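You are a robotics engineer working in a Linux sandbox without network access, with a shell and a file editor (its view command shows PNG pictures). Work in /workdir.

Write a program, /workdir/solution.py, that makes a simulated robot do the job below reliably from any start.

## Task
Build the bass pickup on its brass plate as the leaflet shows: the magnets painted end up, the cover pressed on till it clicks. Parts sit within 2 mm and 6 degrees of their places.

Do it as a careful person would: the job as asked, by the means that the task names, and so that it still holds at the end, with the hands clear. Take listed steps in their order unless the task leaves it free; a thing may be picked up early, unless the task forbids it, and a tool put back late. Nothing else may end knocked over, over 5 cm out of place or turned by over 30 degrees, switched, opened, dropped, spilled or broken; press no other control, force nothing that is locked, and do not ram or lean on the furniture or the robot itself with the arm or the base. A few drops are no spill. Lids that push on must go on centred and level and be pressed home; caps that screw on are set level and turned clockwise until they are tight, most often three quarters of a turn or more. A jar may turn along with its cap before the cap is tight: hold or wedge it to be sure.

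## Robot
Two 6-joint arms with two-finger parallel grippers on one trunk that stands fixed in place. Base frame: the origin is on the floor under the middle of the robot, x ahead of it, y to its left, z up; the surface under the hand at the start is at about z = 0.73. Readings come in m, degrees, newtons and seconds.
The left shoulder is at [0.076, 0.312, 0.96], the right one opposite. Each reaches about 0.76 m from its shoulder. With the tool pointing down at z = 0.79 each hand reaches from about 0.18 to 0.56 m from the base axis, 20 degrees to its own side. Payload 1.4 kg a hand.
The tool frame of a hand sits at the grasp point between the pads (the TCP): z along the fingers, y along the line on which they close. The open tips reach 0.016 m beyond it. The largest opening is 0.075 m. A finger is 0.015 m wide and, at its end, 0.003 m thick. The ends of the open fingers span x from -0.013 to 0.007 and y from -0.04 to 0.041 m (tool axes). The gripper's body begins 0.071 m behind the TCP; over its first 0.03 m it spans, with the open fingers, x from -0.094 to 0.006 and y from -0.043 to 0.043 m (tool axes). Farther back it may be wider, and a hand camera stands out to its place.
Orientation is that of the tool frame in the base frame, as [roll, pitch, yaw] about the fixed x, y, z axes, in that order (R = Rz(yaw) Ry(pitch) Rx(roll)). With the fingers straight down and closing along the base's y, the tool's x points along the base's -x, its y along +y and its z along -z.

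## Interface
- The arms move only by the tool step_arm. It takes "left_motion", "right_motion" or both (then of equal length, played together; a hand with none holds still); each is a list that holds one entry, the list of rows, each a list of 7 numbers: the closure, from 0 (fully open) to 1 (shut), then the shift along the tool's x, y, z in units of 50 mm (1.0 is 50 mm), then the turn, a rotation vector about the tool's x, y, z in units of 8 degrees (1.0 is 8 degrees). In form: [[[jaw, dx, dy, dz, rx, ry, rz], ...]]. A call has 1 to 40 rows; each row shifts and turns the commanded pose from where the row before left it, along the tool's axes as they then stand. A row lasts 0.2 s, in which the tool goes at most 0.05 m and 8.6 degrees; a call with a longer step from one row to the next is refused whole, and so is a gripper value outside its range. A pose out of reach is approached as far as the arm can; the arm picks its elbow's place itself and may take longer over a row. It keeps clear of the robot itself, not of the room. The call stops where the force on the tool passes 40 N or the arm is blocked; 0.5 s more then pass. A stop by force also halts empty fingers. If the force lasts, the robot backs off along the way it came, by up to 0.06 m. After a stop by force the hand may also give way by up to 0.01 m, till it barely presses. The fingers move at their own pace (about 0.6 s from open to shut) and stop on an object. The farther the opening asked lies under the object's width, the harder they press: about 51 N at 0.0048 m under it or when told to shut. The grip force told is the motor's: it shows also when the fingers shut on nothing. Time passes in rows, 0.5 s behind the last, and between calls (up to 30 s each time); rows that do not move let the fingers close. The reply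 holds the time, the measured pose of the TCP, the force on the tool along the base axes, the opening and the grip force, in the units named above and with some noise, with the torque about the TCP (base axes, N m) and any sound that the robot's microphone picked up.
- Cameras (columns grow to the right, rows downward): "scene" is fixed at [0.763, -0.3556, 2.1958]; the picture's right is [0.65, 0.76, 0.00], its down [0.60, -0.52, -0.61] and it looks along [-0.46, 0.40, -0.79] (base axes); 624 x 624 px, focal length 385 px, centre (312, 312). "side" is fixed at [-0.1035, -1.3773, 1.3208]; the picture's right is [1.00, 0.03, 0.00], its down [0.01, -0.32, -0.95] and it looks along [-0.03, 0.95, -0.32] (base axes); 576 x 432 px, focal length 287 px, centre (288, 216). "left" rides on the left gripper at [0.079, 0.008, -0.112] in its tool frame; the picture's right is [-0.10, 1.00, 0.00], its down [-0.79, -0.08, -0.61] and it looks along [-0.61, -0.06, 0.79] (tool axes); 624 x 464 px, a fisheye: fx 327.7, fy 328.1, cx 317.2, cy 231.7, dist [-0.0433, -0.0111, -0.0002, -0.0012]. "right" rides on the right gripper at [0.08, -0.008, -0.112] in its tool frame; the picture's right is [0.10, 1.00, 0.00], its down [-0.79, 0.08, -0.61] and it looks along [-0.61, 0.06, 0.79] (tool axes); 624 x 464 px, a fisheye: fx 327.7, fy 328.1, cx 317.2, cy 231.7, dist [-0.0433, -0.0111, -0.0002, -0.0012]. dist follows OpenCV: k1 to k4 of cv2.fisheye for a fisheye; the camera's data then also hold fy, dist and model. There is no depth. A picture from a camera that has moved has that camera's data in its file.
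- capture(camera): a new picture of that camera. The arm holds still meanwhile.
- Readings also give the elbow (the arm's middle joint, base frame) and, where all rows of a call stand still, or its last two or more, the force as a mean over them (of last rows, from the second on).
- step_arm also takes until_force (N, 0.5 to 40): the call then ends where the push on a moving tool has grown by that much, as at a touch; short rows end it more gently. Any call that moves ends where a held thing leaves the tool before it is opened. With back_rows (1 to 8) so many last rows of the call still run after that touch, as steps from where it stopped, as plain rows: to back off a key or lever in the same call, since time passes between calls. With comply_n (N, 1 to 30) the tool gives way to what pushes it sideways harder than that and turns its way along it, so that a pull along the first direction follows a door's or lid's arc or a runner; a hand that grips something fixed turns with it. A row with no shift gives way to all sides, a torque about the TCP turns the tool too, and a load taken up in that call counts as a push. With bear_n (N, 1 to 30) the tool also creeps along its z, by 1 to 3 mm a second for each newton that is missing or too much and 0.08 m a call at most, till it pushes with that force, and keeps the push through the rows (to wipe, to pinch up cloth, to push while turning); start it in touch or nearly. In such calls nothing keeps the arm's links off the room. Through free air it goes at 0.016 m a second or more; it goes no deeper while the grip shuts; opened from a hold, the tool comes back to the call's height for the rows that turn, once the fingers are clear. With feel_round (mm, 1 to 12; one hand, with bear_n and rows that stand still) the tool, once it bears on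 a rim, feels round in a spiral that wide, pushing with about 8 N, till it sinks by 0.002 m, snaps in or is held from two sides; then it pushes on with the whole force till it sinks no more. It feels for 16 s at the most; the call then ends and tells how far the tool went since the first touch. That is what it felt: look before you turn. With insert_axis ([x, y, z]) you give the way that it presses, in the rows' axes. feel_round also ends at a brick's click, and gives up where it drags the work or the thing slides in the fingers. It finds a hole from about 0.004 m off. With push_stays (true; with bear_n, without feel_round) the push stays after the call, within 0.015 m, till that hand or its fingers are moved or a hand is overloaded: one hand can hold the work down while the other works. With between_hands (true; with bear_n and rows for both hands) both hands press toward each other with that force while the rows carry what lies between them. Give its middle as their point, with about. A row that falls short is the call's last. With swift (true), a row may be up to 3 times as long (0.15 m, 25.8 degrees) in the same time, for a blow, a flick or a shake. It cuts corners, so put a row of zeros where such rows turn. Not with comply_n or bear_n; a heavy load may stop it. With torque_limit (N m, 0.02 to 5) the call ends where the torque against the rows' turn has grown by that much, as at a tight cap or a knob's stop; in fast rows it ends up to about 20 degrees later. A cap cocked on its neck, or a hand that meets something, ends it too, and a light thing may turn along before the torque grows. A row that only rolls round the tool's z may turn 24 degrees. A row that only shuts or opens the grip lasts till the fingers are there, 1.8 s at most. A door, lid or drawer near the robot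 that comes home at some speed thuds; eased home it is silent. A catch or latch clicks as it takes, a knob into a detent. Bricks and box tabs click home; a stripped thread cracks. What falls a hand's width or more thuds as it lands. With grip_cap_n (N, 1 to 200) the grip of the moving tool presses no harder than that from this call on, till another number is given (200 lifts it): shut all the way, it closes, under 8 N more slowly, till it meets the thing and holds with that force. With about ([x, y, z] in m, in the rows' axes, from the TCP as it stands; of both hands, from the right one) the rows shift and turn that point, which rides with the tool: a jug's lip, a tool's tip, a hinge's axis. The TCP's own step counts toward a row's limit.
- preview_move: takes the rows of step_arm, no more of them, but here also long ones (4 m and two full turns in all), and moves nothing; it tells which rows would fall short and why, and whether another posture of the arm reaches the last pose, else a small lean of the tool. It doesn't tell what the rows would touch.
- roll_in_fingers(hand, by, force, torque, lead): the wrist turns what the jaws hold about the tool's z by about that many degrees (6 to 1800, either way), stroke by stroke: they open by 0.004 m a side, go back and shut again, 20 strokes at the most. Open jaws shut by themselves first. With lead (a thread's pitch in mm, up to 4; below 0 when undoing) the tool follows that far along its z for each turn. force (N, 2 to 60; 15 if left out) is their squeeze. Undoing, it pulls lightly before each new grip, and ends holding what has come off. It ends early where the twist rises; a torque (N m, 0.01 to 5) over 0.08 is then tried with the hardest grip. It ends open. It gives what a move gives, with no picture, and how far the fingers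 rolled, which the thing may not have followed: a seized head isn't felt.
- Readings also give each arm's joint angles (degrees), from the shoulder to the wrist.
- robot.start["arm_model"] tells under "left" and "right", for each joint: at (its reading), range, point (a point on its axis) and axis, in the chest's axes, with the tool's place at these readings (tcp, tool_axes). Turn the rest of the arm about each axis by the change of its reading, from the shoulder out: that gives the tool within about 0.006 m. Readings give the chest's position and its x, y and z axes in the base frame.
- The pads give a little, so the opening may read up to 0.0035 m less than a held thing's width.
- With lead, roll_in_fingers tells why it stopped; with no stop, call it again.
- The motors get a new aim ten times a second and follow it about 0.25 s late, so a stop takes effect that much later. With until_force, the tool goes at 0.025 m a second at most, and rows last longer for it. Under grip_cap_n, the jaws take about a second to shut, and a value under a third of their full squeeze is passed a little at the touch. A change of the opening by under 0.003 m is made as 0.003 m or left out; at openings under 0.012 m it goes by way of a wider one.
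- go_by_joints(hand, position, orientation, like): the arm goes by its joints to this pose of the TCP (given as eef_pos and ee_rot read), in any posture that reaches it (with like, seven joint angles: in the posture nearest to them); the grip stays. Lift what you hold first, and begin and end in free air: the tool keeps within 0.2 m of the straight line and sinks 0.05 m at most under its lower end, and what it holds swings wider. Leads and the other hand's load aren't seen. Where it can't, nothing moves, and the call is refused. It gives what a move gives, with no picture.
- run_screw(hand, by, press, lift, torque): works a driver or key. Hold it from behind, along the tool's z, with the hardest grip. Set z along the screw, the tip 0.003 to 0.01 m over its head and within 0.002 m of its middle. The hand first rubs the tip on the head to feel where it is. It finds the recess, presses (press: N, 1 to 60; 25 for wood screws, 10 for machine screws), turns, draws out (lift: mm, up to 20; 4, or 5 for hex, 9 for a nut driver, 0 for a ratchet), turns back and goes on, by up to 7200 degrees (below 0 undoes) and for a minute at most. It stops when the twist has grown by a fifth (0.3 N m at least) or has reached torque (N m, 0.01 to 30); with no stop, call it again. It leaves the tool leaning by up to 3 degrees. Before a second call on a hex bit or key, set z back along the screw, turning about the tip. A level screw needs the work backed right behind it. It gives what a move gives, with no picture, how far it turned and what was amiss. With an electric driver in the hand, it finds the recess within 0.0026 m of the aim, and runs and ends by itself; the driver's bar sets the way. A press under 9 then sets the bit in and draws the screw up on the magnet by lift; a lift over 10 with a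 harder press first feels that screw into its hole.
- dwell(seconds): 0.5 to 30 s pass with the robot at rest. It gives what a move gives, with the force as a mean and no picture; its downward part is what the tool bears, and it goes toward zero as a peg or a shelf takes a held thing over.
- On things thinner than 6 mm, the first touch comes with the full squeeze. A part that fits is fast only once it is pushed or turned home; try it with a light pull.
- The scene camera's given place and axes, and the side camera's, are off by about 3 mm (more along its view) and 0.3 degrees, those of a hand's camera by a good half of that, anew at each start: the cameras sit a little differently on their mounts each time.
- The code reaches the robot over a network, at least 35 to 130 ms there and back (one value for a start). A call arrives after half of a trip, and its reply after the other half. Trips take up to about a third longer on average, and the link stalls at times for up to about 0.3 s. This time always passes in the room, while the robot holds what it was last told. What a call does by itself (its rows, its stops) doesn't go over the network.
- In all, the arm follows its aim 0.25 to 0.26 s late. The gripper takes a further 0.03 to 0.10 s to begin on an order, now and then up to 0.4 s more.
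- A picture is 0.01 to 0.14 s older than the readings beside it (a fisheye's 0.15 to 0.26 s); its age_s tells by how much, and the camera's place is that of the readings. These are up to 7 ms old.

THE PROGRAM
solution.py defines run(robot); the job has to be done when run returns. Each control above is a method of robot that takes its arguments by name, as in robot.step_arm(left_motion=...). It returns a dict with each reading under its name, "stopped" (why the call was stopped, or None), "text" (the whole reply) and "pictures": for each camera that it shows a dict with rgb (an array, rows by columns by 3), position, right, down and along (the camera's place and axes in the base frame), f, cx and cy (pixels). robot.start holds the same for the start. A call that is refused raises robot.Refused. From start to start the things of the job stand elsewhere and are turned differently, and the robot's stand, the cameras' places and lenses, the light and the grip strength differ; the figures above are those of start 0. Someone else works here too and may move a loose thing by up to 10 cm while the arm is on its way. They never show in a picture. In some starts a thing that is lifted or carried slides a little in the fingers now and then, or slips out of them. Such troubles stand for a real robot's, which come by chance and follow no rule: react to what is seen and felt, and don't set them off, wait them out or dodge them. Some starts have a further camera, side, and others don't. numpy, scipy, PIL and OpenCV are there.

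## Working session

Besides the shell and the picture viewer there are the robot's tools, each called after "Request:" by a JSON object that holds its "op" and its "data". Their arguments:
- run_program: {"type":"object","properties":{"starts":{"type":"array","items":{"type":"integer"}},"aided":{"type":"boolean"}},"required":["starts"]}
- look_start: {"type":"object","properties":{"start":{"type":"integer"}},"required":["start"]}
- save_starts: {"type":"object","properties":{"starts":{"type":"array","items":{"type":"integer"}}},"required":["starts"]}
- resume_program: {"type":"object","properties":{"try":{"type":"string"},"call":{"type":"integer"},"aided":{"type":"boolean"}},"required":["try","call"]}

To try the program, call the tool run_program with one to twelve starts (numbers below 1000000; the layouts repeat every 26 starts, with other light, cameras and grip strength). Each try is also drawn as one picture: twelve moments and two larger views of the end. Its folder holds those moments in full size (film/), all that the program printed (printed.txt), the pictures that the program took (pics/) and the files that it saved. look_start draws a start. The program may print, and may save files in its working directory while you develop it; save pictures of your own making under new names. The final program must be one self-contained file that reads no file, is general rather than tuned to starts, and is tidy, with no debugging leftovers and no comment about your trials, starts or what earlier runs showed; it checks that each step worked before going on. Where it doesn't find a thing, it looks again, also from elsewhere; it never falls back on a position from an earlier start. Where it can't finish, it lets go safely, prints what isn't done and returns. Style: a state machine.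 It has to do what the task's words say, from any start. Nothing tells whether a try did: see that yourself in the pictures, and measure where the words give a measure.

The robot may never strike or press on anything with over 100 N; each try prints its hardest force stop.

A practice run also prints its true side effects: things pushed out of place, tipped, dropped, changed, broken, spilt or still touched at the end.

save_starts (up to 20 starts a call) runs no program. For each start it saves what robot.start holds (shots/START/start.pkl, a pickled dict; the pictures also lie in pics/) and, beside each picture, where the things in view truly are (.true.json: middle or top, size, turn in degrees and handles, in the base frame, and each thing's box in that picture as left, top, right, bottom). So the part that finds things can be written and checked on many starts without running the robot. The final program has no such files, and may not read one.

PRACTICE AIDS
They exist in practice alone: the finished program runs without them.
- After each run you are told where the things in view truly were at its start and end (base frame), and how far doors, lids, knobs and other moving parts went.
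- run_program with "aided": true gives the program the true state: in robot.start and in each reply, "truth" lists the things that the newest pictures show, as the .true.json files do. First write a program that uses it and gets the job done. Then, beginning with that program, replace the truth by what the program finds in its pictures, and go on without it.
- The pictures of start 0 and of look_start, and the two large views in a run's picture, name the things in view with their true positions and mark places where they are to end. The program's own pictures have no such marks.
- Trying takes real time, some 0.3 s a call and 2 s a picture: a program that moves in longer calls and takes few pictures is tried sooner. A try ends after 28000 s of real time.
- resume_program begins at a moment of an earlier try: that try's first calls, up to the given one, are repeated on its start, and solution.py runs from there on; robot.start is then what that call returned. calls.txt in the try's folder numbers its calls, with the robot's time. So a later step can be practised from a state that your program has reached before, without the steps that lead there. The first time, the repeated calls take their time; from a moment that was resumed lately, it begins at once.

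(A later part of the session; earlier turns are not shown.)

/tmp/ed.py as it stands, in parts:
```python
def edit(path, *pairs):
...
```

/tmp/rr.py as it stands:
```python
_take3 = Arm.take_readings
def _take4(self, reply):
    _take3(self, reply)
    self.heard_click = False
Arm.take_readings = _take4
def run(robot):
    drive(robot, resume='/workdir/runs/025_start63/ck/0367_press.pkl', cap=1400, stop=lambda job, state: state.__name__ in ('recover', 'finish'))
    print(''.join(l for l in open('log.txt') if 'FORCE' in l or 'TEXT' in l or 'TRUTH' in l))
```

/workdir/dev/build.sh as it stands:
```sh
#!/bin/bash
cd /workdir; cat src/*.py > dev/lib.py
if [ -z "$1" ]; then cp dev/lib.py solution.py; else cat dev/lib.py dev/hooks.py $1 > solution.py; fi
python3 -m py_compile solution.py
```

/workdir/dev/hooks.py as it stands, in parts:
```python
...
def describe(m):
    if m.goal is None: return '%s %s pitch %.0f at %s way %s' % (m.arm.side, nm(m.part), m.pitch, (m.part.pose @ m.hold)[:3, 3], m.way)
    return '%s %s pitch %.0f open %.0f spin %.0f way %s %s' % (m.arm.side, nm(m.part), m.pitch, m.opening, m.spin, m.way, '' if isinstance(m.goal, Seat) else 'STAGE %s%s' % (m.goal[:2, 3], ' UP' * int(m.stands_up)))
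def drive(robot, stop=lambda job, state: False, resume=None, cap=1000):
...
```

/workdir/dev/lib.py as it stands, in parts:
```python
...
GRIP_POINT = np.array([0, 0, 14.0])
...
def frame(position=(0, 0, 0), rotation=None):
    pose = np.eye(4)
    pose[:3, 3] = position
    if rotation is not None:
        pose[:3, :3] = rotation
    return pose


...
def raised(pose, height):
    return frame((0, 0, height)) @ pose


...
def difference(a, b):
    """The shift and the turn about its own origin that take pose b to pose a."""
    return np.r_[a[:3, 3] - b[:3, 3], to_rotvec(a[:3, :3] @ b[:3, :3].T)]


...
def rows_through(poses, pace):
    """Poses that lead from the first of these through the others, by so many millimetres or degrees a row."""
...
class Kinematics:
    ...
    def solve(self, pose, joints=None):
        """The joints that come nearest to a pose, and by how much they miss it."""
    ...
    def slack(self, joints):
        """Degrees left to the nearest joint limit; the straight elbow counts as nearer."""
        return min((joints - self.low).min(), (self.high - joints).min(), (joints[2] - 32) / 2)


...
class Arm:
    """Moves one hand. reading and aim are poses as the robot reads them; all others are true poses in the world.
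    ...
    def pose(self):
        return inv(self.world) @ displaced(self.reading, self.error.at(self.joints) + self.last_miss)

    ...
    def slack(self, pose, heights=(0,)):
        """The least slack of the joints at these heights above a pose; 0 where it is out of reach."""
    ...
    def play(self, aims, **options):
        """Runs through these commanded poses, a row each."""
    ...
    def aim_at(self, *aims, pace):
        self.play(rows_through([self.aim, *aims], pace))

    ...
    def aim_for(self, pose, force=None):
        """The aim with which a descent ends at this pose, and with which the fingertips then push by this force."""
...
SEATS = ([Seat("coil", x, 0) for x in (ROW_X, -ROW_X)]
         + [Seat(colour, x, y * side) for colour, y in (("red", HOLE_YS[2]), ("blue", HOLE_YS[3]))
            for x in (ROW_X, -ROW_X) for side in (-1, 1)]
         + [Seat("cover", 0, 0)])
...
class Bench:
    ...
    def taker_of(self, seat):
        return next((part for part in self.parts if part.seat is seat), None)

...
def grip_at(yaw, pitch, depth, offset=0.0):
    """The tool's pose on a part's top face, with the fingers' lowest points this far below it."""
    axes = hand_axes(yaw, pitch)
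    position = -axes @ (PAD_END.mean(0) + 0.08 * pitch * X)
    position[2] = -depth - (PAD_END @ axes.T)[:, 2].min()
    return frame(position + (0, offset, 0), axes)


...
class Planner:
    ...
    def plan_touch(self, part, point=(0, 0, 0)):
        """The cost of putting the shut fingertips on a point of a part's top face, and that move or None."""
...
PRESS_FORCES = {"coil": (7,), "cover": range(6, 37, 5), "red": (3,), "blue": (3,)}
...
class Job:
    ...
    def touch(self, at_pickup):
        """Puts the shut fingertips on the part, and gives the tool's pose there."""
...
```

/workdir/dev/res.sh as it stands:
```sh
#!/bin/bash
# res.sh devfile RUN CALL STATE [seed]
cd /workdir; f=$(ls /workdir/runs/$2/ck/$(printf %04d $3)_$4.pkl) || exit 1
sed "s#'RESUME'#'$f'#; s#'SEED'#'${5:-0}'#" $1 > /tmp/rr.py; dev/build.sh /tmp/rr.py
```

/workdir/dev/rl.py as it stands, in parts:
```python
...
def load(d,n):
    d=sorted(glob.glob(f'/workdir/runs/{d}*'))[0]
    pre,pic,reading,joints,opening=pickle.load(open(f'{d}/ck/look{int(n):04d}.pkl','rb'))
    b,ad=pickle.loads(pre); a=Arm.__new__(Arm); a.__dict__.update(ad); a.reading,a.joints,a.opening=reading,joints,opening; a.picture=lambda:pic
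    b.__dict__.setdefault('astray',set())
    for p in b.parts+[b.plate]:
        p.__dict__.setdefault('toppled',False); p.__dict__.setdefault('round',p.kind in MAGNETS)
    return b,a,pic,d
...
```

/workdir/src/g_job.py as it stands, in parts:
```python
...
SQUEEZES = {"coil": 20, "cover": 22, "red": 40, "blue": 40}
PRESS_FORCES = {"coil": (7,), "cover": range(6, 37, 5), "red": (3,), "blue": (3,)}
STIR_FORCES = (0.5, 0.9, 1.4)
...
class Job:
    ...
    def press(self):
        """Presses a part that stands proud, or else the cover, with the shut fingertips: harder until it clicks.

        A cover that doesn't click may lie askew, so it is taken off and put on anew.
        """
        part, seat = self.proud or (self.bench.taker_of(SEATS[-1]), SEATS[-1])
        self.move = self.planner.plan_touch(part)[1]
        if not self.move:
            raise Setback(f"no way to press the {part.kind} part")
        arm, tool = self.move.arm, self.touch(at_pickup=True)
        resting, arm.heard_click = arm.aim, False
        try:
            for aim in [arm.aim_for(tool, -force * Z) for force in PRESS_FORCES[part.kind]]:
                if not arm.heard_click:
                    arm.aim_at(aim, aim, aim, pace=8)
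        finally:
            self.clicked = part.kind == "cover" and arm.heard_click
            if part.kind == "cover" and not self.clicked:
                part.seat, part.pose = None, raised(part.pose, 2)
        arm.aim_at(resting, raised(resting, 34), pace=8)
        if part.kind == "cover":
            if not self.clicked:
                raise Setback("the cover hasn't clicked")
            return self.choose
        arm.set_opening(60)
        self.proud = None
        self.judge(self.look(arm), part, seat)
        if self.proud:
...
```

```bash
cd /workdir; sed -n 1,88p src/f_plan.py; sed -n 117,150p src/f_plan.py; sed -n 25,60p src/a_geometry.py
```

```text
def finger_points():
    """Points all over a finger, close together near its end."""
    points = []
    for z in (17, 14, 11, 7, 3, -3, -10, -19, -27, -35):
        front, thickness = (np.interp(-z, -FINGER_FRONT[:, 2], FINGER_FRONT[:, i]) for i in (0, 1))
        back = np.interp(-z, -PAD_BACK[:, 2], PAD_BACK[:, 0])
        points += itertools.product(np.linspace(back, front, int(min((front - back) / 4, 7)) + 2), (0, thickness), [z])
    return np.array(points)


FINGER_POINTS = finger_points()
HOVER = 45.0
DEEP_GRIP, TOPPLED_GRIP, SHALLOW_GRIP, LEAST_GRIP = 8.5, 8.0, 3.5, 2.6
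MAGNET_LEAN, COVER_LEAN = 13.0, (2.3, 4.4, 0)
PITCHES = (-24, -16, -8, 0, 10, 20, 28, 36, 42, 48, 54)
FREE_SPOTS = [(0, -130), (-45, -130), (45, -130), (0, -160), (-62, 0), (62, 0), (-68, 130), (68, 130)]


def hand_points(tool, opening):
    return place(tool, np.vstack([*both_fingers(FINGER_POINTS, opening), HAND_EDGES]))


def grip_at(yaw, pitch, depth, offset=0.0):
    """The tool's pose on a part's top face, with the fingers' lowest points this far below it."""
    axes = hand_axes(yaw, pitch)
    position = -axes @ (PAD_END.mean(0) + 0.08 * pitch * X)
    position[2] = -depth - (PAD_END @ axes.T)[:, 2].min()
    return frame(position + (0, offset, 0), axes)


def grip_family(depth, pitches, offsets, sides=((90, -90),), awkwardness=0):
    """Grips as (awkwardness, depth, pitch, offset along the part, yaws to choose from). The first pitch is the best."""
    return [(awkwardness + 0.35 * abs(pitch - pitches[0]) + abs(offset), depth, pitch, offset, yaws)
            for pitch, offset, yaws in itertools.product(pitches, offsets, sides)]


def depth_of(grip):
    return -place(grip, PAD_END)[:, 2].min()


class Move:
    """How a part gets from where it lies to its goal, which is a seat or a free spot.

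    The hand, opened to the width opening, takes the part at pick and then holds it at hold (both in
    the part's frame). At the goal the part is turned by spin. To find its seat, a magnet or the cover
    is tipped by the rotation vector lean and drawn along way. Then the hand opens to the width release.
    In a move with no goal, the shut fingertips rest on the part at hold, to press it or drag it along way.
    """

    def __init__(self, arm, part, goal, pitch, hold):
        self.arm, self.part, self.goal, self.pitch, self.hold = arm, part, goal, pitch, hold
        self.pick = self.opening = self.spin = self.lean = self.way = self.release = None
        self.to_seat = isinstance(goal, Seat)
        self.stands_up = part.toppled and goal is not None and tilt_of(goal) > 45


class Planner:
    """Chooses hands and postures that are in reach, clear of other things and give the camera a good view."""

    def __init__(self, arms, bench):
        self.arms, self.bench = arms, bench
        self.failures, self.picks = [], {}

    @staticmethod
    def strain(arm, tool, heights=(0, HOVER)):
        slack = arm.slack(tool, heights)
        return np.inf if slack < 2 else 100 / slack

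    def room(self, tool, part, width, extras):
        """The widest opening, by one of these extras, that keeps the hand clear, and a cost for being near things."""
        for extra in extras:
            gap = self.bench.gap_to(hand_points(tool, width + extra), but=part)
            if gap > 1.0 and width + extra <= FULL_OPENING:
                return width + extra, 8 / gap + 30 / extra
        return None, np.inf

    def viewpoint(self, point, distance=100, pitches=(-20, 0, 20), shunned=()):
        """A hand and a pose from which its camera looks down on a point, away from the shunned places."""
        options = [(np.inf, -1, None, None)]
        for arm, pitch, yaw in itertools.product(self.arms, pitches, range(-120, 121, 30)):
            axes = hand_axes(yaw, pitch)
            tool = frame(point - axes @ (0, 0, distance), axes)
            if self.bench.gap_to(hand_points(tool, FULL_OPENING)) > 0.3 * distance:
                sameness = sum(max(120 - norm((tool @ arm.mount)[:3, 3] - eye), 0) for eye in shunned)
                cost = abs(pitch - pitches[0]) + sameness + self.strain(arm, tool, (0,))
                options.append((cost, len(options), arm, tool))
        return min(options)[2:]

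    def dislike(self, arm, pitch):
        """A cost for postures like those that have just failed."""
        return sum(6 / (1 + abs(pitch - move.pitch) / 5) for move in self.failures if move.arm is arm)

    def beside_a_coil(self, part, goal):
        return part.kind == "coil" and isinstance(goal, Seat) and any(other.seat for other in self.bench.parts)

    def drop(self, move, hold):
        """How far above its goal a part that is held so has to be let go, because the fingers land on a coil."""
        if self.beside_a_coil(move.part, move.goal):
            return depth_of(hold)
        if move.part.round and move.to_seat:
            return depth_of(hold) + 1.5 + SIZES["coil"][2] - move.part.size[2]
        return 0.0

    def plan_pick(self, move, offset, yaws):
        """Chooses how the hand comes to the part, and gives the cost. A part gripped askew turns with the fingers."""
        part, depth, best = move.part, depth_of(move.hold), (np.inf, move.hold, None, None)
        skews = (0,) if part.round or move.to_seat or move.stands_up else (0, -15, 15, -30, 30)
        key = (part, move.arm, move.pitch, depth, offset, yaws, skews)
        rolls = (0,) if part.round else (0, -6, 6, -12, 12, -18, 18)
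        for skew, roll, yaw in () if key in self.picks else itertools.product(skews, rolls, yaws):
            hold = grip_at(yaw, move.pitch, depth, offset * np.sign(yaw))
            width, cost = part.width_for(hold), abs(roll) + abs(skew)
            if cost < best[0] and np.radians(abs(roll)) * width / 2 < depth - 2.3:
                twist = turn(Z, yaw + skew) @ turn(X, roll) @ turn(Z, -yaw)
                pick = turned_about(hold, (0, offset * np.sign(yaw), -depth / 2), twist)
                width = min(width + abs(skew) / 2, part.width_for(pick))
                opening, crowding = self.room(part.pose @ pick, part, width, (14, 9, 6, 4))
                cost += crowding + (self.strain(move.arm, part.pose @ pick) if cost + crowding < best[0] else 0)
                best = (cost, hold, pick, opening) if cost < best[0] else best
        cost, move.hold, move.pick, move.opening = self.picks.setdefault(key, best)
        return cost

NEST_TOP = 1.9
NEST_BLOCKS = {"-x": ((26, 33.4), (-32.65, 32.65)), "+x": ((-33.4, -26), (-32.65, 32.65)),  # by their inner sides
               "-y": ((-15.25, 15.25), (55, 62.45)), "+y": ((-15.25, 15.25), (-62.45, -55))}
PIN_Y, PIN_TOP = 39.0, 8.0
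ROW_X, HOLE_YS = 11.25, (-28.5, -9.5, 9.5, 28.5)
RACK_X, RACK_Y, RACK_TOP = (-44.1, 44.1), (67.0, 195.3), 6.2
RACK_SLOTS = [(x, 83.0 + 32.0 * k) for x in (-24.0, 24.0) for k in range(4)]
MAGNET_RADIUS, PAINT_LENGTH = 4.6, 6.5
SIZES = {"plate": (50.1, 108.2, PLATE_TOP), "coil": (21.0, 86.0, 14.0), "cover": (49.0, 91.2, 16.0),
         "red": (9.5, 9.5, 19.5), "blue": (9.5, 9.5, 17.5)}
MAGNETS = ("red", "blue")
LEAFLET_LEAN = 18.0

# The gripper, in the tool frame. A finger's points are (x, distance behind its pad, z).
FULL_OPENING = 75.0
FINGER_FRONT = np.array([(5.8, 2.85, 16), (5.3, 5.2, 2), (7.9, 8.3, -19), (5.9, 21.7, -45)])
FINGER_BACK = np.array([(-3.5, 0, 16), (-16.9, 0, 3), (-28.4, 0.7, -10), (-50.6, 2.2, -35)])
FINGER_ROOT = np.array([(5, 26, -52), (3, 26, -72), (3, 0, -72), (-84, 0, -62), (-84, 26, -66)])
FINGER_END = np.array([(6.0, 0, 16.0), (-1.0, 0, 16.0)])
PAD_END = np.array([(6.0, 0, 17.0), (-7.5, 0, 17.0)])
PAD_BACK = np.array([PAD_END[1], (-20, 0, 3), *FINGER_BACK[2:]])
HAND_EDGES = np.array([(x, y * side, z) for side in np.linspace(-1, 1, 9) for x, y, z in (
    (-94, 43, -71), (6, 43, -71), (-94, 48, -112), (62, 30, -96), (102, 30, -122), (-90, 45, -210), (0, 45, -210))])
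GRIP_POINT = np.array([0, 0, 14.0])
JOINT_STIFFNESS = np.array([80, 80, 80, 10, 10, 10])  # N m per radian

X, Y, Z = np.eye(3)


class Setback(Exception):
    """A step didn't work."""


def turn(axis, degrees):
    """The rotation matrix about a unit axis."""
    x, y, z = axis
```

```bash
cd /workdir; cat > /tmp/je2.py <<'E'
import sys,glob,pickle,re
sys.path.insert(0,'/workdir/dev')
import lib; from lib import *
np.set_printoptions(precision=1,suppress=True,linewidth=200)
for d in ['020_start40','025_start63','025_start69','027_start74','027_start52','025_start70','027_start77','025_start64','025_start71']:
    ck=sorted(glob.glob('/workdir/runs/'+d+'/ck/*_press.pkl'))
    job=pickle.load(open(ck[-1],'rb'))[0]
    cover=[p for p in job.bench.parts if p.kind=='cover'][0]
    print(d, (job.arms[0].world@cover.pose)[:3,3])
    for arm in job.arms:
        arm.flank = 1 if arm.side == 'left' else -1
        s=''
        for pitch in (0,5,10,15,20,25,30,35,40):
            best=max((arm.slack(frame(cover.pose[:3,3])@grip_at(yaw,pitch,0),(0,35)),yaw) for yaw in range(-180,180,15))
            s+=' p%d:%.1f@%d'%(pitch,*best)
        print('  ',arm.side,s)
print(job.arms[0].kinematics.low,job.arms[0].kinematics.high)
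E
python3 /tmp/je2.py
```

```text
020_start40 [535.9  51.3 757.6]
   right  p0:0.0@165 p5:0.0@165 p10:0.0@165 p15:0.0@165 p20:0.0@165 p25:0.0@165 p30:4.5@30 p35:12.2@30 p40:17.7@30
   left  p0:0.0@165 p5:0.0@165 p10:0.0@165 p15:2.8@-30 p20:11.9@-30 p25:17.8@-30 p30:22.8@-30 p35:27.1@-30 p40:30.8@-30
025_start63 [558.8  -1.8 757.6]
   right  p0:0.0@165 p5:0.0@165 p10:0.0@165 p15:0.0@165 p20:0.0@165 p25:9.8@30 p30:16.3@30 p35:21.4@30 p40:25.7@30
   left  p0:0.0@165 p5:0.0@165 p10:0.0@165 p15:0.0@165 p20:0.0@165 p25:12.2@-30 p30:18.2@-30 p35:23.0@-30 p40:27.0@-30
025_start69 [554.4  14.5 757.6]
   right  p0:0.0@165 p5:0.0@165 p10:0.0@165 p15:0.0@165 p20:0.9@30 p25:11.3@30 p30:17.6@30 p35:22.6@30 p40:26.8@30
   left  p0:0.0@165 p5:0.0@165 p10:0.0@165 p15:0.0@165 p20:0.0@165 p25:8.0@-30 p30:14.9@-30 p35:20.3@-30 p40:24.8@-30
027_start74 [551.8   2.1 757.6]
   right  p0:0.0@165 p5:0.0@165 p10:0.0@165 p15:0.0@165 p20:0.0@165 p25:9.6@30 p30:16.1@30 p35:21.3@30 p40:25.6@30
   left  p0:0.0@165 p5:0.0@165 p10:0.0@165 p15:0.0@165 p20:2.6@-30 p25:11.8@-30 p30:17.7@-30 p35:22.5@-30 p40:26.7@-30
027_start52 [571.5 -42.9 757.6]
   right  p0:6.9@150 p5:1.4@150 p10:0.0@165 p15:8.0@30 p20:15.0@30 p25:20.6@30 p30:25.2@30 p35:29.3@30 p40:32.8@30
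   left  p0:0.0@165 p5:0.0@165 p10:0.0@165 p15:0.0@165 p20:0.0@165 p25:1.8@-30 p30:11.1@-30 p35:17.1@-30 p40:21.8@-30
025_start70 [503.9  -5.5 757.6]
   right  p0:1.5@150 p5:0.0@165 p10:0.0@165 p15:5.3@30 p20:13.4@30 p25:19.2@30 p30:24.0@30 p35:28.2@30 p40:31.9@30
   left  p0:7.7@-150 p5:5.8@-150 p10:0.3@-105 p15:10.9@-30 p20:17.0@-30 p25:22.0@-30 p30:26.3@-30 p35:30.1@-30 p40:33.5@-30
027_start77 [509.5   5.6 757.6]
   right  p0:8.1@150 p5:2.9@-75 p10:0.0@165 p15:10.1@30 p20:16.5@30 p25:21.6@30 p30:26.1@30 p35:30.0@30 p40:33.5@30
   left  p0:7.1@-150 p5:3.5@-150 p10:0.0@165 p15:9.8@-30 p20:16.2@-30 p25:21.4@-30 p30:25.8@-30 p35:29.7@-30 p40:33.2@-30
025_start64 [493.5  54.3 757.6]
   right  p0:0.0@165 p5:0.0@165 p10:0.0@165 p15:0.0@165 p20:4.2@45 p25:12.6@45 p30:18.4@45 p35:23.1@45 p40:27.1@45
   left  p0:9.5@-135 p5:7.7@-135 p10:5.8@-60 p15:13.5@-30 p20:19.2@-30 p25:24.0@-30 p30:28.2@-30 p35:32.0@-30 p40:35.3@-30
025_start71 [485.2 -66.6 757.6]
   right  p0:7.1@135 p5:4.6@135 p10:1.3@30 p15:11.3@30 p20:17.5@30 p25:22.5@30 p30:26.9@30 p35:30.7@30 p40:34.1@30
   left  p0:0.0@165 p5:0.0@165 p10:0.0@165 p15:0.0@165 p20:0.0@165 p25:8.1@-45 p30:15.0@-45 p35:20.2@-45 p40:24.5@-45
[-148.  -88.    2.  -88.    2. -118.] [173. 118. 175.  88. 178. 118.]
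```

```bash
cd /workdir; cat > dev/r16.py <<'E'
_take3 = Arm.take_readings
def _take4(self, reply):
    _take3(self, reply)
    self.heard_click = False
    if getattr(self, 'last_aim', None) is not None and self.force[2] > 7:
        j = self.kinematics.solve(self.last_aim, self.joints)[0] - self.kinematics.solve(self.reading, self.joints)[0]
        print(self.robot.n, self.force, 'err', j, 'lead', difference(self.last_aim, self.reading), reply[self.side + '_wrist_torque'], reply['stopped'] and reply['stopped'][:20], 'snap' in reply['text'])
Arm.take_readings = _take4
_play = Arm.play
def _play2(self, aims, **o):
    self.last_aim = aims[-1]; _play(self, aims, **o)
Arm.play = _play2
PRESS_FORCES['cover'] = [6, 11, 14, 16, 17, 18, 19, 20, 21, 22, 23, 24, 25, 26, 28, 30, 32, 34, 36]
def run(robot):
    drive(robot, resume='RESUME', cap=1400, stop=lambda job, state: state.__name__ in ('recover', 'finish'))
E
dev/res.sh dev/r16.py 025_start63 367 press
```

```text
(no output)
```

Request:
{"op": "resume_program", "data": {"try": "025_start63", "call": 367, "aided": true}}

```text
start 63: the program ran to its end; ended at 602 s after 18 calls; force stops 0; side effects: wj pickup cover is still touched; picture: runs/040_start63/film.png
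truly, at the start (base frame, m): wound coil middle [0.449, 0.131, 0.744], turned -108.0 degrees; wound coil middle [0.588, -0.166, 0.746], turned 70.0 degrees; red pole magnet middle [0.526, 0.115, 0.749], turned -90.0 degrees; black pickup cover middle [0.482, -0.197, 0.747], turned 105.0 degrees; brass pickup plate middle [0.55, 0.0, 0.743], turned -90.0 degrees; pickup kit board middle [0.55, 0.0, 0.738], turned -90.0 degrees
truly, at the end (base frame, m): blue pole magnet middle [0.538, 0.03, 0.751], turned -108.0 degrees; red pole magnet middle [0.537, 0.011, 0.752], turned -107.0 degrees; red pole magnet middle [0.56, -0.008, 0.752], turned -96.0 degrees; blue pole magnet middle [0.56, 0.03, 0.751], turned -94.0 degrees; blue pole magnet middle [0.537, -0.027, 0.751], turned -90.0 degrees; red pole magnet middle [0.537, -0.008, 0.752], turned -88.0 degrees; red pole magnet middle [0.56, 0.011, 0.752], turned -90.0 degrees; blue pole magnet middle [0.56, -0.027, 0.751], turned -95.0 degrees; black pickup cover middle [0.549, 0.001, 0.751], turned -91.0 degrees; brass pickup plate middle [0.549, 0.001, 0.743], turned -90.0 degrees; pickup kit board middle [0.548, 0.002, 0.738], turned -90.0 degrees; pickup leaflet middle [0.83, 0.095, 0.863], turned -82.0 degrees; red scrap dish middle [0.555, -0.048, 0.39], turned -90.0 degrees; horn driver magnet middle [0.56, 0.17, 0.42], turned -90.0 degrees; driver repair board middle [0.555, 0.17, 0.378], turned -90.0 degrees
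378 [ 0.9 -0.6  7.8] err [0.32 2.97 1.5  2.81 0.6  0.57] lead [-26.15  14.94 -39.52   4.19   5.93   0.46] [0.05, 0.05, 0.0] None False
379 [ 0.2 -0.6 11.5] err [0.34 4.97 2.26 5.89 0.65 0.56] lead [-47.63  28.98 -63.3    7.46  10.77   0.44] [0.0, 0.02, -0.04] None False
380 [ 0.3 -0.7 14.8] err [0.24 6.09 2.97 7.23 0.52 0.59] lead [-60.    37.84 -76.13   9.11  13.48   0.51] [0.0, 0.05, -0.01] None False
381 [-0.5  0.3 16.2] err [0.3  6.82 3.35 8.28 0.56 0.67] lead [-69.05  43.17 -83.77  10.32  15.29   0.54] [-0.02, 0.03, 0.0] None False
382 [-0.1 -0.5 17.9] err [0.32 7.09 3.81 8.55 0.58 0.62] lead [-73.63  46.03 -87.52  10.89  16.09   0.47] [-0.02, 0.02, 0.01] None False
383 [ 1.4 -0.6 18.3] err [0.3  7.66 3.52 9.57 0.58 0.7 ] lead [-77.95  49.   -90.95  11.58  17.18   0.56] [0.01, 0.03, 0.01] None False
384 [ 0.9  0.2 19.8] err [ 0.31  7.98  3.73 10.01  0.54  0.54] lead [-82.2   51.7  -93.96  12.14  18.     0.39] [-0.03, 0.01, -0.03] None False
Setback: stopped in row 3 (left hand): the arm was blocked (hand on something outside); the commanded pose is now the measured one.
```

```bash
cd /workdir; cat > dev/r17.py <<'E'
def trial(job):
    part = job.bench.taker_of(SEATS[-1])
    job.move = job.planner.plan_touch(part)[1]
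    arm, tool = job.move.arm, job.touch(at_pickup=True)
    print(describe(job.move))
    resting = arm.aim
    def attempt(name, aims, **o):
        t = arm.robot.t; arm.heard_click = False
        try: arm.play(aims, **o); r = 'ok'
        except Setback as e: r = str(e)[:90]
        print(name, len(aims), 'rows %.1f s' % (arm.robot.t - t), r, 'click', arm.heard_click, arm.force, (arm.pose @ frame(GRIP_POINT))[:3, 3])
    plan = {f: [arm.aim_for(tool, -g * Z) for g in np.linspace(0, f, 5)] for f in (16, 24, 32, 38)}
    for f, w in plan.items():
        attempt('press %d' % f, rows_through([arm.aim, *w, w[-1], w[-1]], 16) + rows_through([*w[::-1], resting], 30))
    w = plan[38]
    attempt('until', rows_through([arm.aim, *w], 12), until_force=30)
def run(robot):
    job = drive(robot, resume='RESUME', cap=1400, stop=lambda job, state: True)
    trial(job)
E
dev/res.sh dev/r17.py 025_start63 367 press
```

```text
(no output)
```

Request:
{"op": "resume_program", "data": {"try": "025_start63", "call": 367, "aided": true}}

```text
start 63: the program ran to its end; ended at 616 s after 15 calls; force stops 0; side effects: wj pickup cover is still touched; picture: runs/041_start63/film.png
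truly, at the start (base frame, m): wound coil middle [0.449, 0.131, 0.744], turned -108.0 degrees; wound coil middle [0.588, -0.166, 0.746], turned 70.0 degrees; red pole magnet middle [0.526, 0.115, 0.749], turned -90.0 degrees; black pickup cover middle [0.482, -0.197, 0.747], turned 105.0 degrees; brass pickup plate middle [0.55, 0.0, 0.743], turned -90.0 degrees; pickup kit board middle [0.55, 0.0, 0.738], turned -90.0 degrees
truly, at the end (base frame, m): blue pole magnet middle [0.537, 0.03, 0.751], turned -108.0 degrees; red pole magnet middle [0.537, 0.011, 0.752], turned -107.0 degrees; red pole magnet middle [0.559, -0.008, 0.752], turned -96.0 degrees; blue pole magnet middle [0.56, 0.03, 0.751], turned -94.0 degrees; blue pole magnet middle [0.537, -0.027, 0.751], turned -90.0 degrees; red pole magnet middle [0.537, -0.008, 0.752], turned -88.0 degrees; red pole magnet middle [0.559, 0.011, 0.752], turned -90.0 degrees; blue pole magnet middle [0.559, -0.027, 0.751], turned -95.0 degrees; black pickup cover middle [0.549, 0.001, 0.75], turned -91.0 degrees; brass pickup plate middle [0.549, 0.001, 0.743], turned -90.0 degrees; pickup kit board middle [0.548, 0.002, 0.738], turned -90.0 degrees; pickup leaflet middle [0.83, 0.095, 0.863], turned -82.0 degrees; red scrap dish middle [0.555, -0.048, 0.39], turned -90.0 degrees; horn driver magnet middle [0.56, 0.17, 0.42], turned -90.0 degrees; driver repair board middle [0.555, 0.17, 0.378], turned -90.0 degrees
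left cover(-0.0 -0.4 18.6 y-0.2 t0.0) pitch 28 at [-5.77  2.93 36.43] way None
press 16 18 rows 4.4 s ok click False [-1.1  0.7  1. ] [ 1.14 -0.48 25.35]
press 24 24 rows 5.4 s ok click True [-0.9  1.4  0.5] [ 1.08 -1.35 24.15]
press 32 29 rows 4.2 s stopped in row 18 (left hand): the arm was blocked (hand on something outside); the comman click False [-4.2  2.9  0.7] [ 1.1  -4.17 23.75]
press 38 35 rows 4.0 s stopped in row 17 (left hand): the arm was blocked (hand on something outside); the comman click False [-4.4  2.5  1.4] [ 4.21 -6.42 25.99]
until 25 rows 8.8 s stopped in row 18 (left hand): the arm was blocked (hand on something outside); the comman click False [-4.7  2.6  1.3] [ 2.49 -5.97 24.7 ]
```

```bash
cd /workdir; python3 - <<'E'
import sys; sys.path.insert(0,'/workdir/dev'); from ed import edit
edit('/workdir/dev/r17.py', ("plan = {f: [arm.aim_for(tool, -g * Z) for g in np.linspace(0, f, 5)] for f in (16, 24, 32, 38)}",
 "push = 0.2 * tool[:3, 2] - 0.8 * Z\n    plan = {f: [arm.aim_for(tool, g * push) for g in np.linspace(0, f, 5)] for f in (14, 19, 24, 29, 34)}"),
 ("w = plan[38]", "w = plan[34]"), ("until_force=30", "until_force=28"))
E
dev/res.sh dev/r17.py 025_start63 367 press
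```

```text
(no output)
```

Request:
{"op": "resume_program", "data": {"try": "025_start63", "call": 367, "aided": true}}

```text
start 63: the program ran to its end; ended at 621 s after 16 calls; force stops 0; side effects: wj pickup cover is still touched; picture: runs/042_start63/film.png
truly, at the start (base frame, m): wound coil middle [0.449, 0.131, 0.744], turned -108.0 degrees; wound coil middle [0.588, -0.166, 0.746], turned 70.0 degrees; red pole magnet middle [0.526, 0.115, 0.749], turned -90.0 degrees; black pickup cover middle [0.482, -0.197, 0.747], turned 105.0 degrees; brass pickup plate middle [0.55, 0.0, 0.743], turned -90.0 degrees; pickup kit board middle [0.55, 0.0, 0.738], turned -90.0 degrees
truly, at the end (base frame, m): blue pole magnet middle [0.538, 0.03, 0.751], turned -108.0 degrees; red pole magnet middle [0.538, 0.011, 0.752], turned -107.0 degrees; red pole magnet middle [0.56, -0.008, 0.752], turned -96.0 degrees; blue pole magnet middle [0.56, 0.03, 0.751], turned -94.0 degrees; blue pole magnet middle [0.537, -0.027, 0.751], turned -90.0 degrees; red pole magnet middle [0.537, -0.008, 0.752], turned -88.0 degrees; red pole magnet middle [0.56, 0.011, 0.752], turned -90.0 degrees; blue pole magnet middle [0.56, -0.027, 0.751], turned -95.0 degrees; black pickup cover middle [0.549, 0.001, 0.75], turned -91.0 degrees; brass pickup plate middle [0.549, 0.001, 0.743], turned -90.0 degrees; pickup kit board middle [0.549, 0.002, 0.738], turned -90.0 degrees; pickup leaflet middle [0.83, 0.095, 0.863], turned -82.0 degrees; red scrap dish middle [0.555, -0.048, 0.39], turned -90.0 degrees; horn driver magnet middle [0.56, 0.17, 0.42], turned -90.0 degrees; driver repair board middle [0.555, 0.17, 0.378], turned -90.0 degrees
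left cover(-0.0 -0.4 18.6 y-0.2 t0.0) pitch 28 at [-5.77  2.93 36.43] way None
press 14 16 rows 4.0 s ok click False [-1.1  0.7  1. ] [-0.3  -0.51 25.67]
press 19 20 rows 4.6 s ok click True [-3.5  3.3  0.4] [-1.28 -1.64 24.29]
press 24 24 rows 5.5 s ok click False [-0.5  0.5 -0.1] [ 0.73  1.08 24.95]
press 29 25 rows 5.6 s ok click False [-1.4  1.5  1.3] [ 0.08  0.86 24.38]
press 34 28 rows 4.1 s stopped in row 18 (left hand): the arm was blocked (hand on something outside); the comman click False [-2.7  2.6  2.3] [ 0.2   0.55 23.59]
until 21 rows 8.1 s stopped in row 18 (left hand): the arm was blocked (hand on something outside); the comman click False [-4.2  2.7  1.7] [-0.27 -0.96 23.44]
```

```bash
cd /workdir; python3 - <<'E'
import sys; sys.path.insert(0,'/workdir/dev'); from ed import edit
edit('/workdir/src/g_job.py', ('"cover": range(6, 37, 5)', '"cover": (12, 18, 24, 29, 34)'),
('''        """Presses a part that stands proud, or else the cover, with the shut fingertips: harder until it clicks.

        A cover that doesn't click may lie askew, so it is taken off and put on anew.
        """''','''        """Presses a part that stands proud, or else the cover, with the shut fingertips: harder until it clicks.

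        The push leans a little along the fingers, which spares the wrist. A cover that doesn't
        click may lie askew, so it is taken off and put on anew.
        """'''),
('''        resting, arm.heard_click = arm.aim, False
        try:
            for aim in [arm.aim_for(tool, -force * Z) for force in PRESS_FORCES[part.kind]]:
                if not arm.heard_click:
                    arm.aim_at(aim, aim, aim, pace=8)
''','''        stroke, push, arm.heard_click = [arm.aim], 0.2 * tool[:3, 2] - 0.8 * Z, False
        try:
            for aim in [arm.aim_for(tool, force * push) for force in PRESS_FORCES[part.kind]]:
                stroke.append(aim)
                if not arm.heard_click:
                    arm.aim_at(*stroke, aim, *stroke[::-1], pace=14)
'''),
('arm.aim_at(resting, raised(resting, 34), pace=8)','arm.aim_at(raised(arm.aim, 34), pace=8)'))
E
cat > dev/r16.py <<'E'
def run(robot):
    drive(robot, resume='RESUME', cap=1400)
    print(''.join(l[:150] + '\n' for l in open('log.txt').read().splitlines() if 'FORCE' in l or 'TEXT' in l or 'TRUTH' in l or 'STATE' in l))
E
dev/res.sh dev/r16.py 020_start40 575 press
```

```text
(no output)
```

Request:
{"op": "resume_program", "data": {"try": "020_start40", "call": 575, "aided": true}}

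```text
start 40: the program ran to its end; ended at 950 s after 15 calls; force stops 0; side effects: none; picture: runs/043_start40/film.png
truly, at the start (base frame, m): wound coil middle [0.659, -0.155, 0.744], turned 27.0 degrees; wound coil middle [0.408, -0.086, 0.737], turned 74.0 degrees; blue pole magnet middle [0.574, 0.197, 0.748], turned -90.0 degrees; red pole magnet middle [0.574, 0.229, 0.749], turned -90.0 degrees; red pole magnet middle [0.526, 0.165, 0.749], turned -90.0 degrees; blue pole magnet middle [0.526, 0.229, 0.748], turned -90.0 degrees; blue pole magnet middle [0.574, 0.165, 0.748], turned -90.0 degrees; red pole magnet middle [0.574, 0.133, 0.749], turned -90.0 degrees; red pole magnet middle [0.526, 0.197, 0.749], turned -90.0 degrees; blue pole magnet middle [0.526, 0.133, 0.748], turned -90.0 degrees; black pickup cover middle [0.552, -0.183, 0.743], turned -9.0 degrees; pickup kit board middle [0.55, 0.05, 0.738], turned -90.0 degrees; brass pickup plate middle [0.55, 0.05, 0.743], turned -90.0 degrees
truly, at the end (base frame, m): wound coil middle [0.538, 0.052, 0.749], turned 91.0 degrees; blue pole magnet middle [0.537, 0.081, 0.751], turned -101.0 degrees; red pole magnet middle [0.538, 0.061, 0.752], turned -108.0 degrees; red pole magnet middle [0.56, 0.042, 0.752], turned 57.0 degrees; blue pole magnet middle [0.56, 0.08, 0.751], turned -89.0 degrees; blue pole magnet middle [0.538, 0.023, 0.751], turned -110.0 degrees; red pole magnet middle [0.538, 0.042, 0.752], turned 30.0 degrees; red pole magnet middle [0.56, 0.061, 0.752], turned -91.0 degrees; blue pole magnet middle [0.56, 0.023, 0.751], turned -78.0 degrees; black pickup cover middle [0.549, 0.052, 0.75], turned 90.0 degrees; pickup kit board middle [0.549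, 0.051, 0.738], turned -90.0 degrees; brass pickup plate middle [0.549, 0.052, 0.743], turned -90.0 degrees; yellow band t-shirt middle [0.655, 0.514, 0.765], its own corners (two of the hem, then the upper outer ends) [[0.651, 0.433, 0.732], [0.632, 0.509, 0.731], [0.753, 0.53, 0.731], [0.582, 0.453, 0.733]], the middle of its top edge [0.708, 0.606, 0.732], 17% lying open; order board middle [0.545, -0.41, 0.539], turned -90.0 degrees
The pickup is built, and its cover has clicked.
STATE 575 t0 press 
   TEXT 588 None ['heard: snap']
STATE 589 t946 choose 
STATE 589 t946 finish !! 0 the grip on the coil part is amiss
STATE 590 t950 report
```

```bash
cd /workdir; cat dev/r13.py; dev/build.sh dev/r13.py
```

```text
def run(robot):
    drive(robot, cap=700, stop=lambda job, state: job.bench.taker_of(SEATS[1]))
```

Request:
{"op": "run_program", "data": {"starts": [146,149,150], "aided": true}}

```text
start 146: the program ran to its end; ended at 188 s after 113 calls; force stops 0; side effects: none; picture: runs/044_start146/film.png
truly, at the start (base frame, m): wound coil middle [0.642, 0.195, 0.746], turned 88.0 degrees; wound coil middle [0.597, -0.221, 0.743], turned 17.0 degrees; blue pole magnet middle [0.574, 0.147, 0.748], turned -90.0 degrees; red pole magnet middle [0.574, 0.179, 0.749], turned -90.0 degrees; blue pole magnet middle [0.526, 0.179, 0.748], turned -90.0 degrees; blue pole magnet middle [0.574, 0.115, 0.748], turned -90.0 degrees; red pole magnet middle [0.526, 0.147, 0.749], turned -90.0 degrees; black pickup cover middle [0.468, -0.15, 0.747], turned 96.0 degrees; brass pickup plate middle [0.55, 0.0, 0.743], turned -90.0 degrees; pickup kit board middle [0.55, 0.0, 0.738], turned -90.0 degrees; yellow band t-shirt middle [0.655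, 0.464, 0.765], its own corners (two of the hem, then the upper outer ends) [[0.65, 0.383, 0.732], [0.632, 0.459, 0.731], [0.753, 0.48, 0.731], [0.582, 0.403, 0.733]], the middle of its top edge [0.708, 0.556, 0.732], 17% lying open
truly, at the end (base frame, m): wound coil middle [0.561, 0.0, 0.749], turned 91.0 degrees; wound coil middle [0.538, 0.0, 0.749], turned 90.0 degrees; red pole magnet middle [0.526, 0.115, 0.749], turned -90.0 degrees; blue pole magnet middle [0.526, 0.179, 0.748], turned -90.0 degrees; red pole magnet middle [0.574, 0.083, 0.749], turned -90.0 degrees; red pole magnet middle [0.526, 0.147, 0.749], turned -90.0 degrees; blue pole magnet middle [0.526, 0.083, 0.748], turned -90.0 degrees; black pickup cover middle [0.468, -0.15, 0.747], turned 96.0 degrees; brass pickup plate middle [0.55, 0.0, 0.743], turned -90.0 degrees; pickup kit board middle [0.55, 0.0, 0.738], turned -90.0 degrees; pickup leaflet middle [0.842, 0.054, 0.863], turned -90.0 degrees; yellow band t-shirt middle [0.655, 0.464, 0.765], its own corners (two of the hem, then the upper outer ends) [[0.65, 0.383, 0.732], [0.632, 0.459, 0.731], [0.753, 0.48, 0.731], [0.582, 0.403, 0.733]], the middle of its top edge [0.708, 0.556, 0.732], 17% lying open; orange cloth middle [0.719, -0.414, 0.749], its own corners [[0.625, -0.448, 0.731], [0.696, -0.493, 0.731], [0.746, -0.379, 0.753], [0.67, -0.387, 0.731]], 22% lying open
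Setback: the grip on the coil part is amiss.

start 149: the program ran to its end; ended at 177 s after 115 calls; force stops 0; side effects: none; picture: runs/044_start149/film.png
truly, at the start (base frame, m): wound coil middle [0.604, -0.138, 0.744], turned 136.0 degrees; wound coil middle [0.501, -0.211, 0.746], turned -44.0 degrees; blue pole magnet middle [0.524, 0.097, 0.748], turned -90.0 degrees; red pole magnet middle [0.524, 0.129, 0.749], turned -90.0 degrees; red pole magnet middle [0.476, 0.065, 0.749], turned -90.0 degrees; blue pole magnet middle [0.476, 0.129, 0.748], turned -90.0 degrees; blue pole magnet middle [0.524, 0.065, 0.748], turned -90.0 degrees; red pole magnet middle [0.524, 0.033, 0.749], turned -90.0 degrees; red pole magnet middle [0.476, 0.097, 0.749], turned -90.0 degrees; blue pole magnet middle [0.476, 0.033, 0.748], turned -90.0 degrees; black pickup cover middle [0.407, -0.271, 0.744], turned -95.0 degrees; yellow band t-shirt middle [0.605, 0.414, 0.765], its own corners (two of the hem, then the upper outer ends) [[0.6, 0.333, 0.732], [0.582, 0.409, 0.731], [0.703, 0.43, 0.731], [0.532, 0.353, 0.733]], the middle of its top edge [0.658, 0.506, 0.732], 17% lying open
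truly, at the end (base frame, m): wound coil middle [0.511, -0.051, 0.749], turned -90.0 degrees; wound coil middle [0.489, -0.051, 0.749], turned 90.0 degrees; blue pole magnet middle [0.524, 0.097, 0.748], turned -90.0 degrees; red pole magnet middle [0.524, 0.129, 0.749], turned -90.0 degrees; red pole magnet middle [0.476, 0.065, 0.749], turned -90.0 degrees; blue pole magnet middle [0.476, 0.129, 0.748], turned -90.0 degrees; blue pole magnet middle [0.524, 0.065, 0.748], turned -90.0 degrees; red pole magnet middle [0.524, 0.033, 0.749], turned -90.0 degrees; red pole magnet middle [0.476, 0.097, 0.749], turned -90.0 degrees; blue pole magnet middle [0.476, 0.033, 0.748], turned -90.0 degrees; black pickup cover middle [0.407, -0.271, 0.744], turned -95.0 degrees; brass pickup plate middle [0.5, -0.05, 0.743], turned -90.0 degrees; pickup kit board middle [0.5, -0.05, 0.738], turned -90.0 degrees; pickup leaflet middle [0.799, -0.025, 0.863], turned -92.0 degrees; yellow band t-shirt middle [0.605, 0.414, 0.765], its own corners (two of the hem, then the upper outer ends) [[0.6, 0.333, 0.732], [0.582, 0.409, 0.731], [0.703, 0.43, 0.731], [0.532, 0.353, 0.733]], the middle of its top edge [0.658, 0.506, 0.732], 17% lying open
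Setback: a pose was out of reach.
Setback: stopped in row 6 (right hand): the arm was blocked; the commanded pose is now the measured one.

start 150: the program ran to its end; ended at 127 s after 86 calls; force stops 0; side effects: none; picture: runs/044_start150/film.png
truly, at the start (base frame, m): wound coil middle [0.456, 0.086, 0.746], turned 53.0 degrees; wound coil middle [0.536, -0.272, 0.742], turned -4.0 degrees; blue pole magnet middle [0.574, 0.097, 0.748], turned -90.0 degrees; red pole magnet middle [0.574, 0.129, 0.749], turned -90.0 degrees; red pole magnet middle [0.526, 0.065, 0.749], turned -90.0 degrees; blue pole magnet middle [0.526, 0.129, 0.748], turned -90.0 degrees; blue pole magnet middle [0.574, 0.065, 0.748], turned -90.0 degrees; red pole magnet middle [0.574, 0.033, 0.749], turned -90.0 degrees; red pole magnet middle [0.526, 0.097, 0.749], turned -90.0 degrees; blue pole magnet middle [0.526, 0.033, 0.748], turned -90.0 degrees; black pickup cover middle [0.498, -0.185, 0.747], turned -87.0 degrees; brass pickup plate middle [0.55, -0.05, 0.743], turned -90.0 degrees; pickup kit board middle [0.55, -0.05, 0.738], turned -90.0 degrees; yellow band t-shirt middle [0.655, 0.414, 0.765], its own corners (two of the hem, then the upper outer ends) [[0.65, 0.333, 0.732], [0.632, 0.409, 0.731], [0.753, 0.43, 0.731], [0.582, 0.353, 0.733]], the middle of its top edge [0.708, 0.506, 0.732], 17% lying open
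truly, at the end (base frame, m): wound coil middle [0.538, -0.049, 0.749], turned 90.0 degrees; wound coil middle [0.561, -0.05, 0.749], turned 90.0 degrees; blue pole magnet middle [0.574, 0.097, 0.748], turned -90.0 degrees; red pole magnet middle [0.574, 0.129, 0.749], turned -90.0 degrees; red pole magnet middle [0.526, 0.065, 0.749], turned -90.0 degrees; blue pole magnet middle [0.526, 0.129, 0.748], turned -90.0 degrees; blue pole magnet middle [0.574, 0.065, 0.748], turned -90.0 degrees; red pole magnet middle [0.574, 0.033, 0.749], turned -90.0 degrees; red pole magnet middle [0.526, 0.097, 0.749], turned -90.0 degrees; blue pole magnet middle [0.526, 0.033, 0.748], turned -90.0 degrees; black pickup cover middle [0.498, -0.185, 0.747], turned -87.0 degrees; brass pickup plate middle [0.55, -0.05, 0.743], turned -90.0 degrees; pickup kit board middle [0.55, -0.05, 0.738], turned -90.0 degrees; pickup leaflet middle [0.856, -0.102, 0.863], turned -92.0 degrees; yellow band t-shirt middle [0.655, 0.414, 0.765], its own corners (two of the hem, then the upper outer ends) [[0.65, 0.333, 0.732], [0.632, 0.409, 0.731], [0.753, 0.43, 0.731], [0.582, 0.353, 0.733]], the middle of its top edge [0.708, 0.506, 0.732], 17% lying open; orange cloth middle [0.719, -0.464, 0.749], its own corners [[0.625, -0.498, 0.731], [0.696, -0.543, 0.731], [0.746, -0.429, 0.753], [0.67, -0.437, 0.731]], 22% lying open
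```

```bash
cd /workdir; for s in 149 146; do echo == $s; grep -E "STATE|DEPTH|OFF|TEXT|LOST|GONE|FORCE" runs/044_start$s/log.txt | cut -c1-330; done
```

```text
== 149
STATE 0 t0 get_ready 
STATE 6 t6 find_kit 
STATE 13 t19 choose 
STATE 13 t19 approach right coil(105.6 -88.2 11.5 y45.5 t10.9) pitch -24 open 35 spin -180 way None 
STATE 21 t37 surround 
   TEXT 22 None ["right hand out of reach, approached as far as the arm can: row 3 (row 3: the arm can't take that pose from this posture; short by 0.005 m and 0.0 degrees)"]
STATE 22 t40 recover !! 1 a pose was out of reach
STATE 23 t40 choose 
STATE 23 t40 approach right coil(104.8 -87.8 12.2 y45.9 t11.3) pitch -24 open 30 spin -180 way None 
   TEXT 24 stopped in row 6 (right hand): the arm was blocked; the commanded pose is now the measured one ['stopped in row 6 (right hand): the arm was blocked; the commanded pose is now the measured one']
STATE 24 t49 recover !! 2 stopped in row 6 (right hand): the arm was blocked; the commanded pose is now the measured one
STATE 24 t49 choose 
STATE 24 t49 approach right coil(104.8 -87.8 12.2 y45.9 t11.3) pitch -24 open 30 spin -180 way None 
STATE 31 t62 surround 
STATE 40 t76 grasp 
  DEPTH 7.1 of 8.5
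STATE 44 t80 carry 
STATE 51 t96 set_on_pins 
  OFF coil [1.98 5.8 ] [-0.53  1.73  5.65] t0.4
  OFF coil [1.89 6.15] [1.53 0.65 6.13] t0.0
  OFF coil [2.26 6.2 ] [-0.06  2.08  5.93] t0.4
  OFF coil [1.42 1.33] [-1.06 -0.32  1.28] t0.1
STATE 66 t118 release 
  OFF coil [0.54 0.31] [-0.17 -0.39  0.11] t0.6
STATE 70 t122 choose 
STATE 70 t122 approach right coil(0.6 -161.1 13.6 y45.7 t1.1) pitch 20 open 35 spin -180 way None 
STATE 77 t132 surround 
STATE 80 t135 grasp 
  DEPTH 4.3 of 3.5
  DEPTH 2.4 of 3.5
  DEPTH 1.2 of 3.5
  DEPTH 2.8 of 3.5
STATE 99 t155 carry 
STATE 105 t166 set_on_pins 
  OFF coil [0.08 3.15] [0.07 0.01 3.02] t0.2
STATE 111 t173 release 
  OFF coil [ 0.34 -0.18] [-0.2   0.21 -0.44] t0.3
== 146
STATE 0 t0 get_ready 
STATE 6 t7 find_kit 
STATE 13 t20 choose 
STATE 13 t20 approach left coil(92.3 195.4 13.6 y-1.4 t0.3) pitch -24 open 35 spin 0 way None 
 look 20 l LOST corr [ 0.08  0.89 -0.    0.02  0.09  0.06] op 34.9 board:39/90,..318..,60/89 coil:20/152,..23..,100/152  
STATE 20 t43 surround 
 look 23 l LOST corr [0.  0.  0.2 0.  0.  0. ] op 34.9 board:29/80,..318..,51/78 coil:145/152  
STATE 23 t51 grasp 
 look 26 l LOST corr [ 0.14  0.07  0.28 -0.01 -0.   -0.  ] op 23.7 board:37/81,..318..,53/79 coil:136/143  
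  DEPTH 11.5 of 8.5
STATE 27 t62 recover !! 1 the grip on the coil part is amiss
STATE 28 t64 choose 
STATE 28 t64 approach left coil(84.1 193.9 16.4 y-2.1 t1.7) pitch -24 open 35 spin 0 way None 
STATE 32 t72 choose 
STATE 32 t72 approach left coil(90.0 194.5 14.6 y-1.8 t0.8) pitch -24 open 27 spin 0 way None 
STATE 39 t86 surround 
 look 42 l LOST corr [ 0.46 -0.09 -0.21 -0.02 -0.09 -0.06] op 27.2 board:68/88,..318..,69/88 coil:135/152  
STATE 42 t91 grasp 
  DEPTH 5.7 of 8.5
STATE 46 t98 carry 
STATE 52 t106 set_on_pins 
  OFF coil [2.48 6.18] [ 0.68 -2.35  5.93] t0.4
  OFF coil [3.05 2.06] [ 2.91 -0.3   1.87] t0.4
  OFF coil [2.77 2.1 ] [2.67 0.25 1.87] t0.6
  OFF coil [2.27 1.85] [ 2.23 -0.21  1.74] t0.2
STATE 67 t128 release 
  OFF coil [0.42 0.14] [-0.15 -0.09  0.01] t0.3
STATE 71 t132 choose 
STATE 71 t132 approach right coil(48.6 -224.7 9.0 y-73.1 t13.0) pitch 28 open 35 spin 0 way None 
STATE 80 t150 surround 
STATE 83 t154 grasp 
  DEPTH 6.3 of 3.5
  DEPTH 5.2 of 3.5
  DEPTH 3.5 of 3.5
STATE 97 t169 carry 
STATE 103 t176 set_on_pins 
  OFF coil [0.85 4.49] [-0.33 -0.59  4.29] t0.3
STATE 109 t184 release 
  OFF coil [0.49 0.38] [-0.17 -0.41  0.31] t0.3
```

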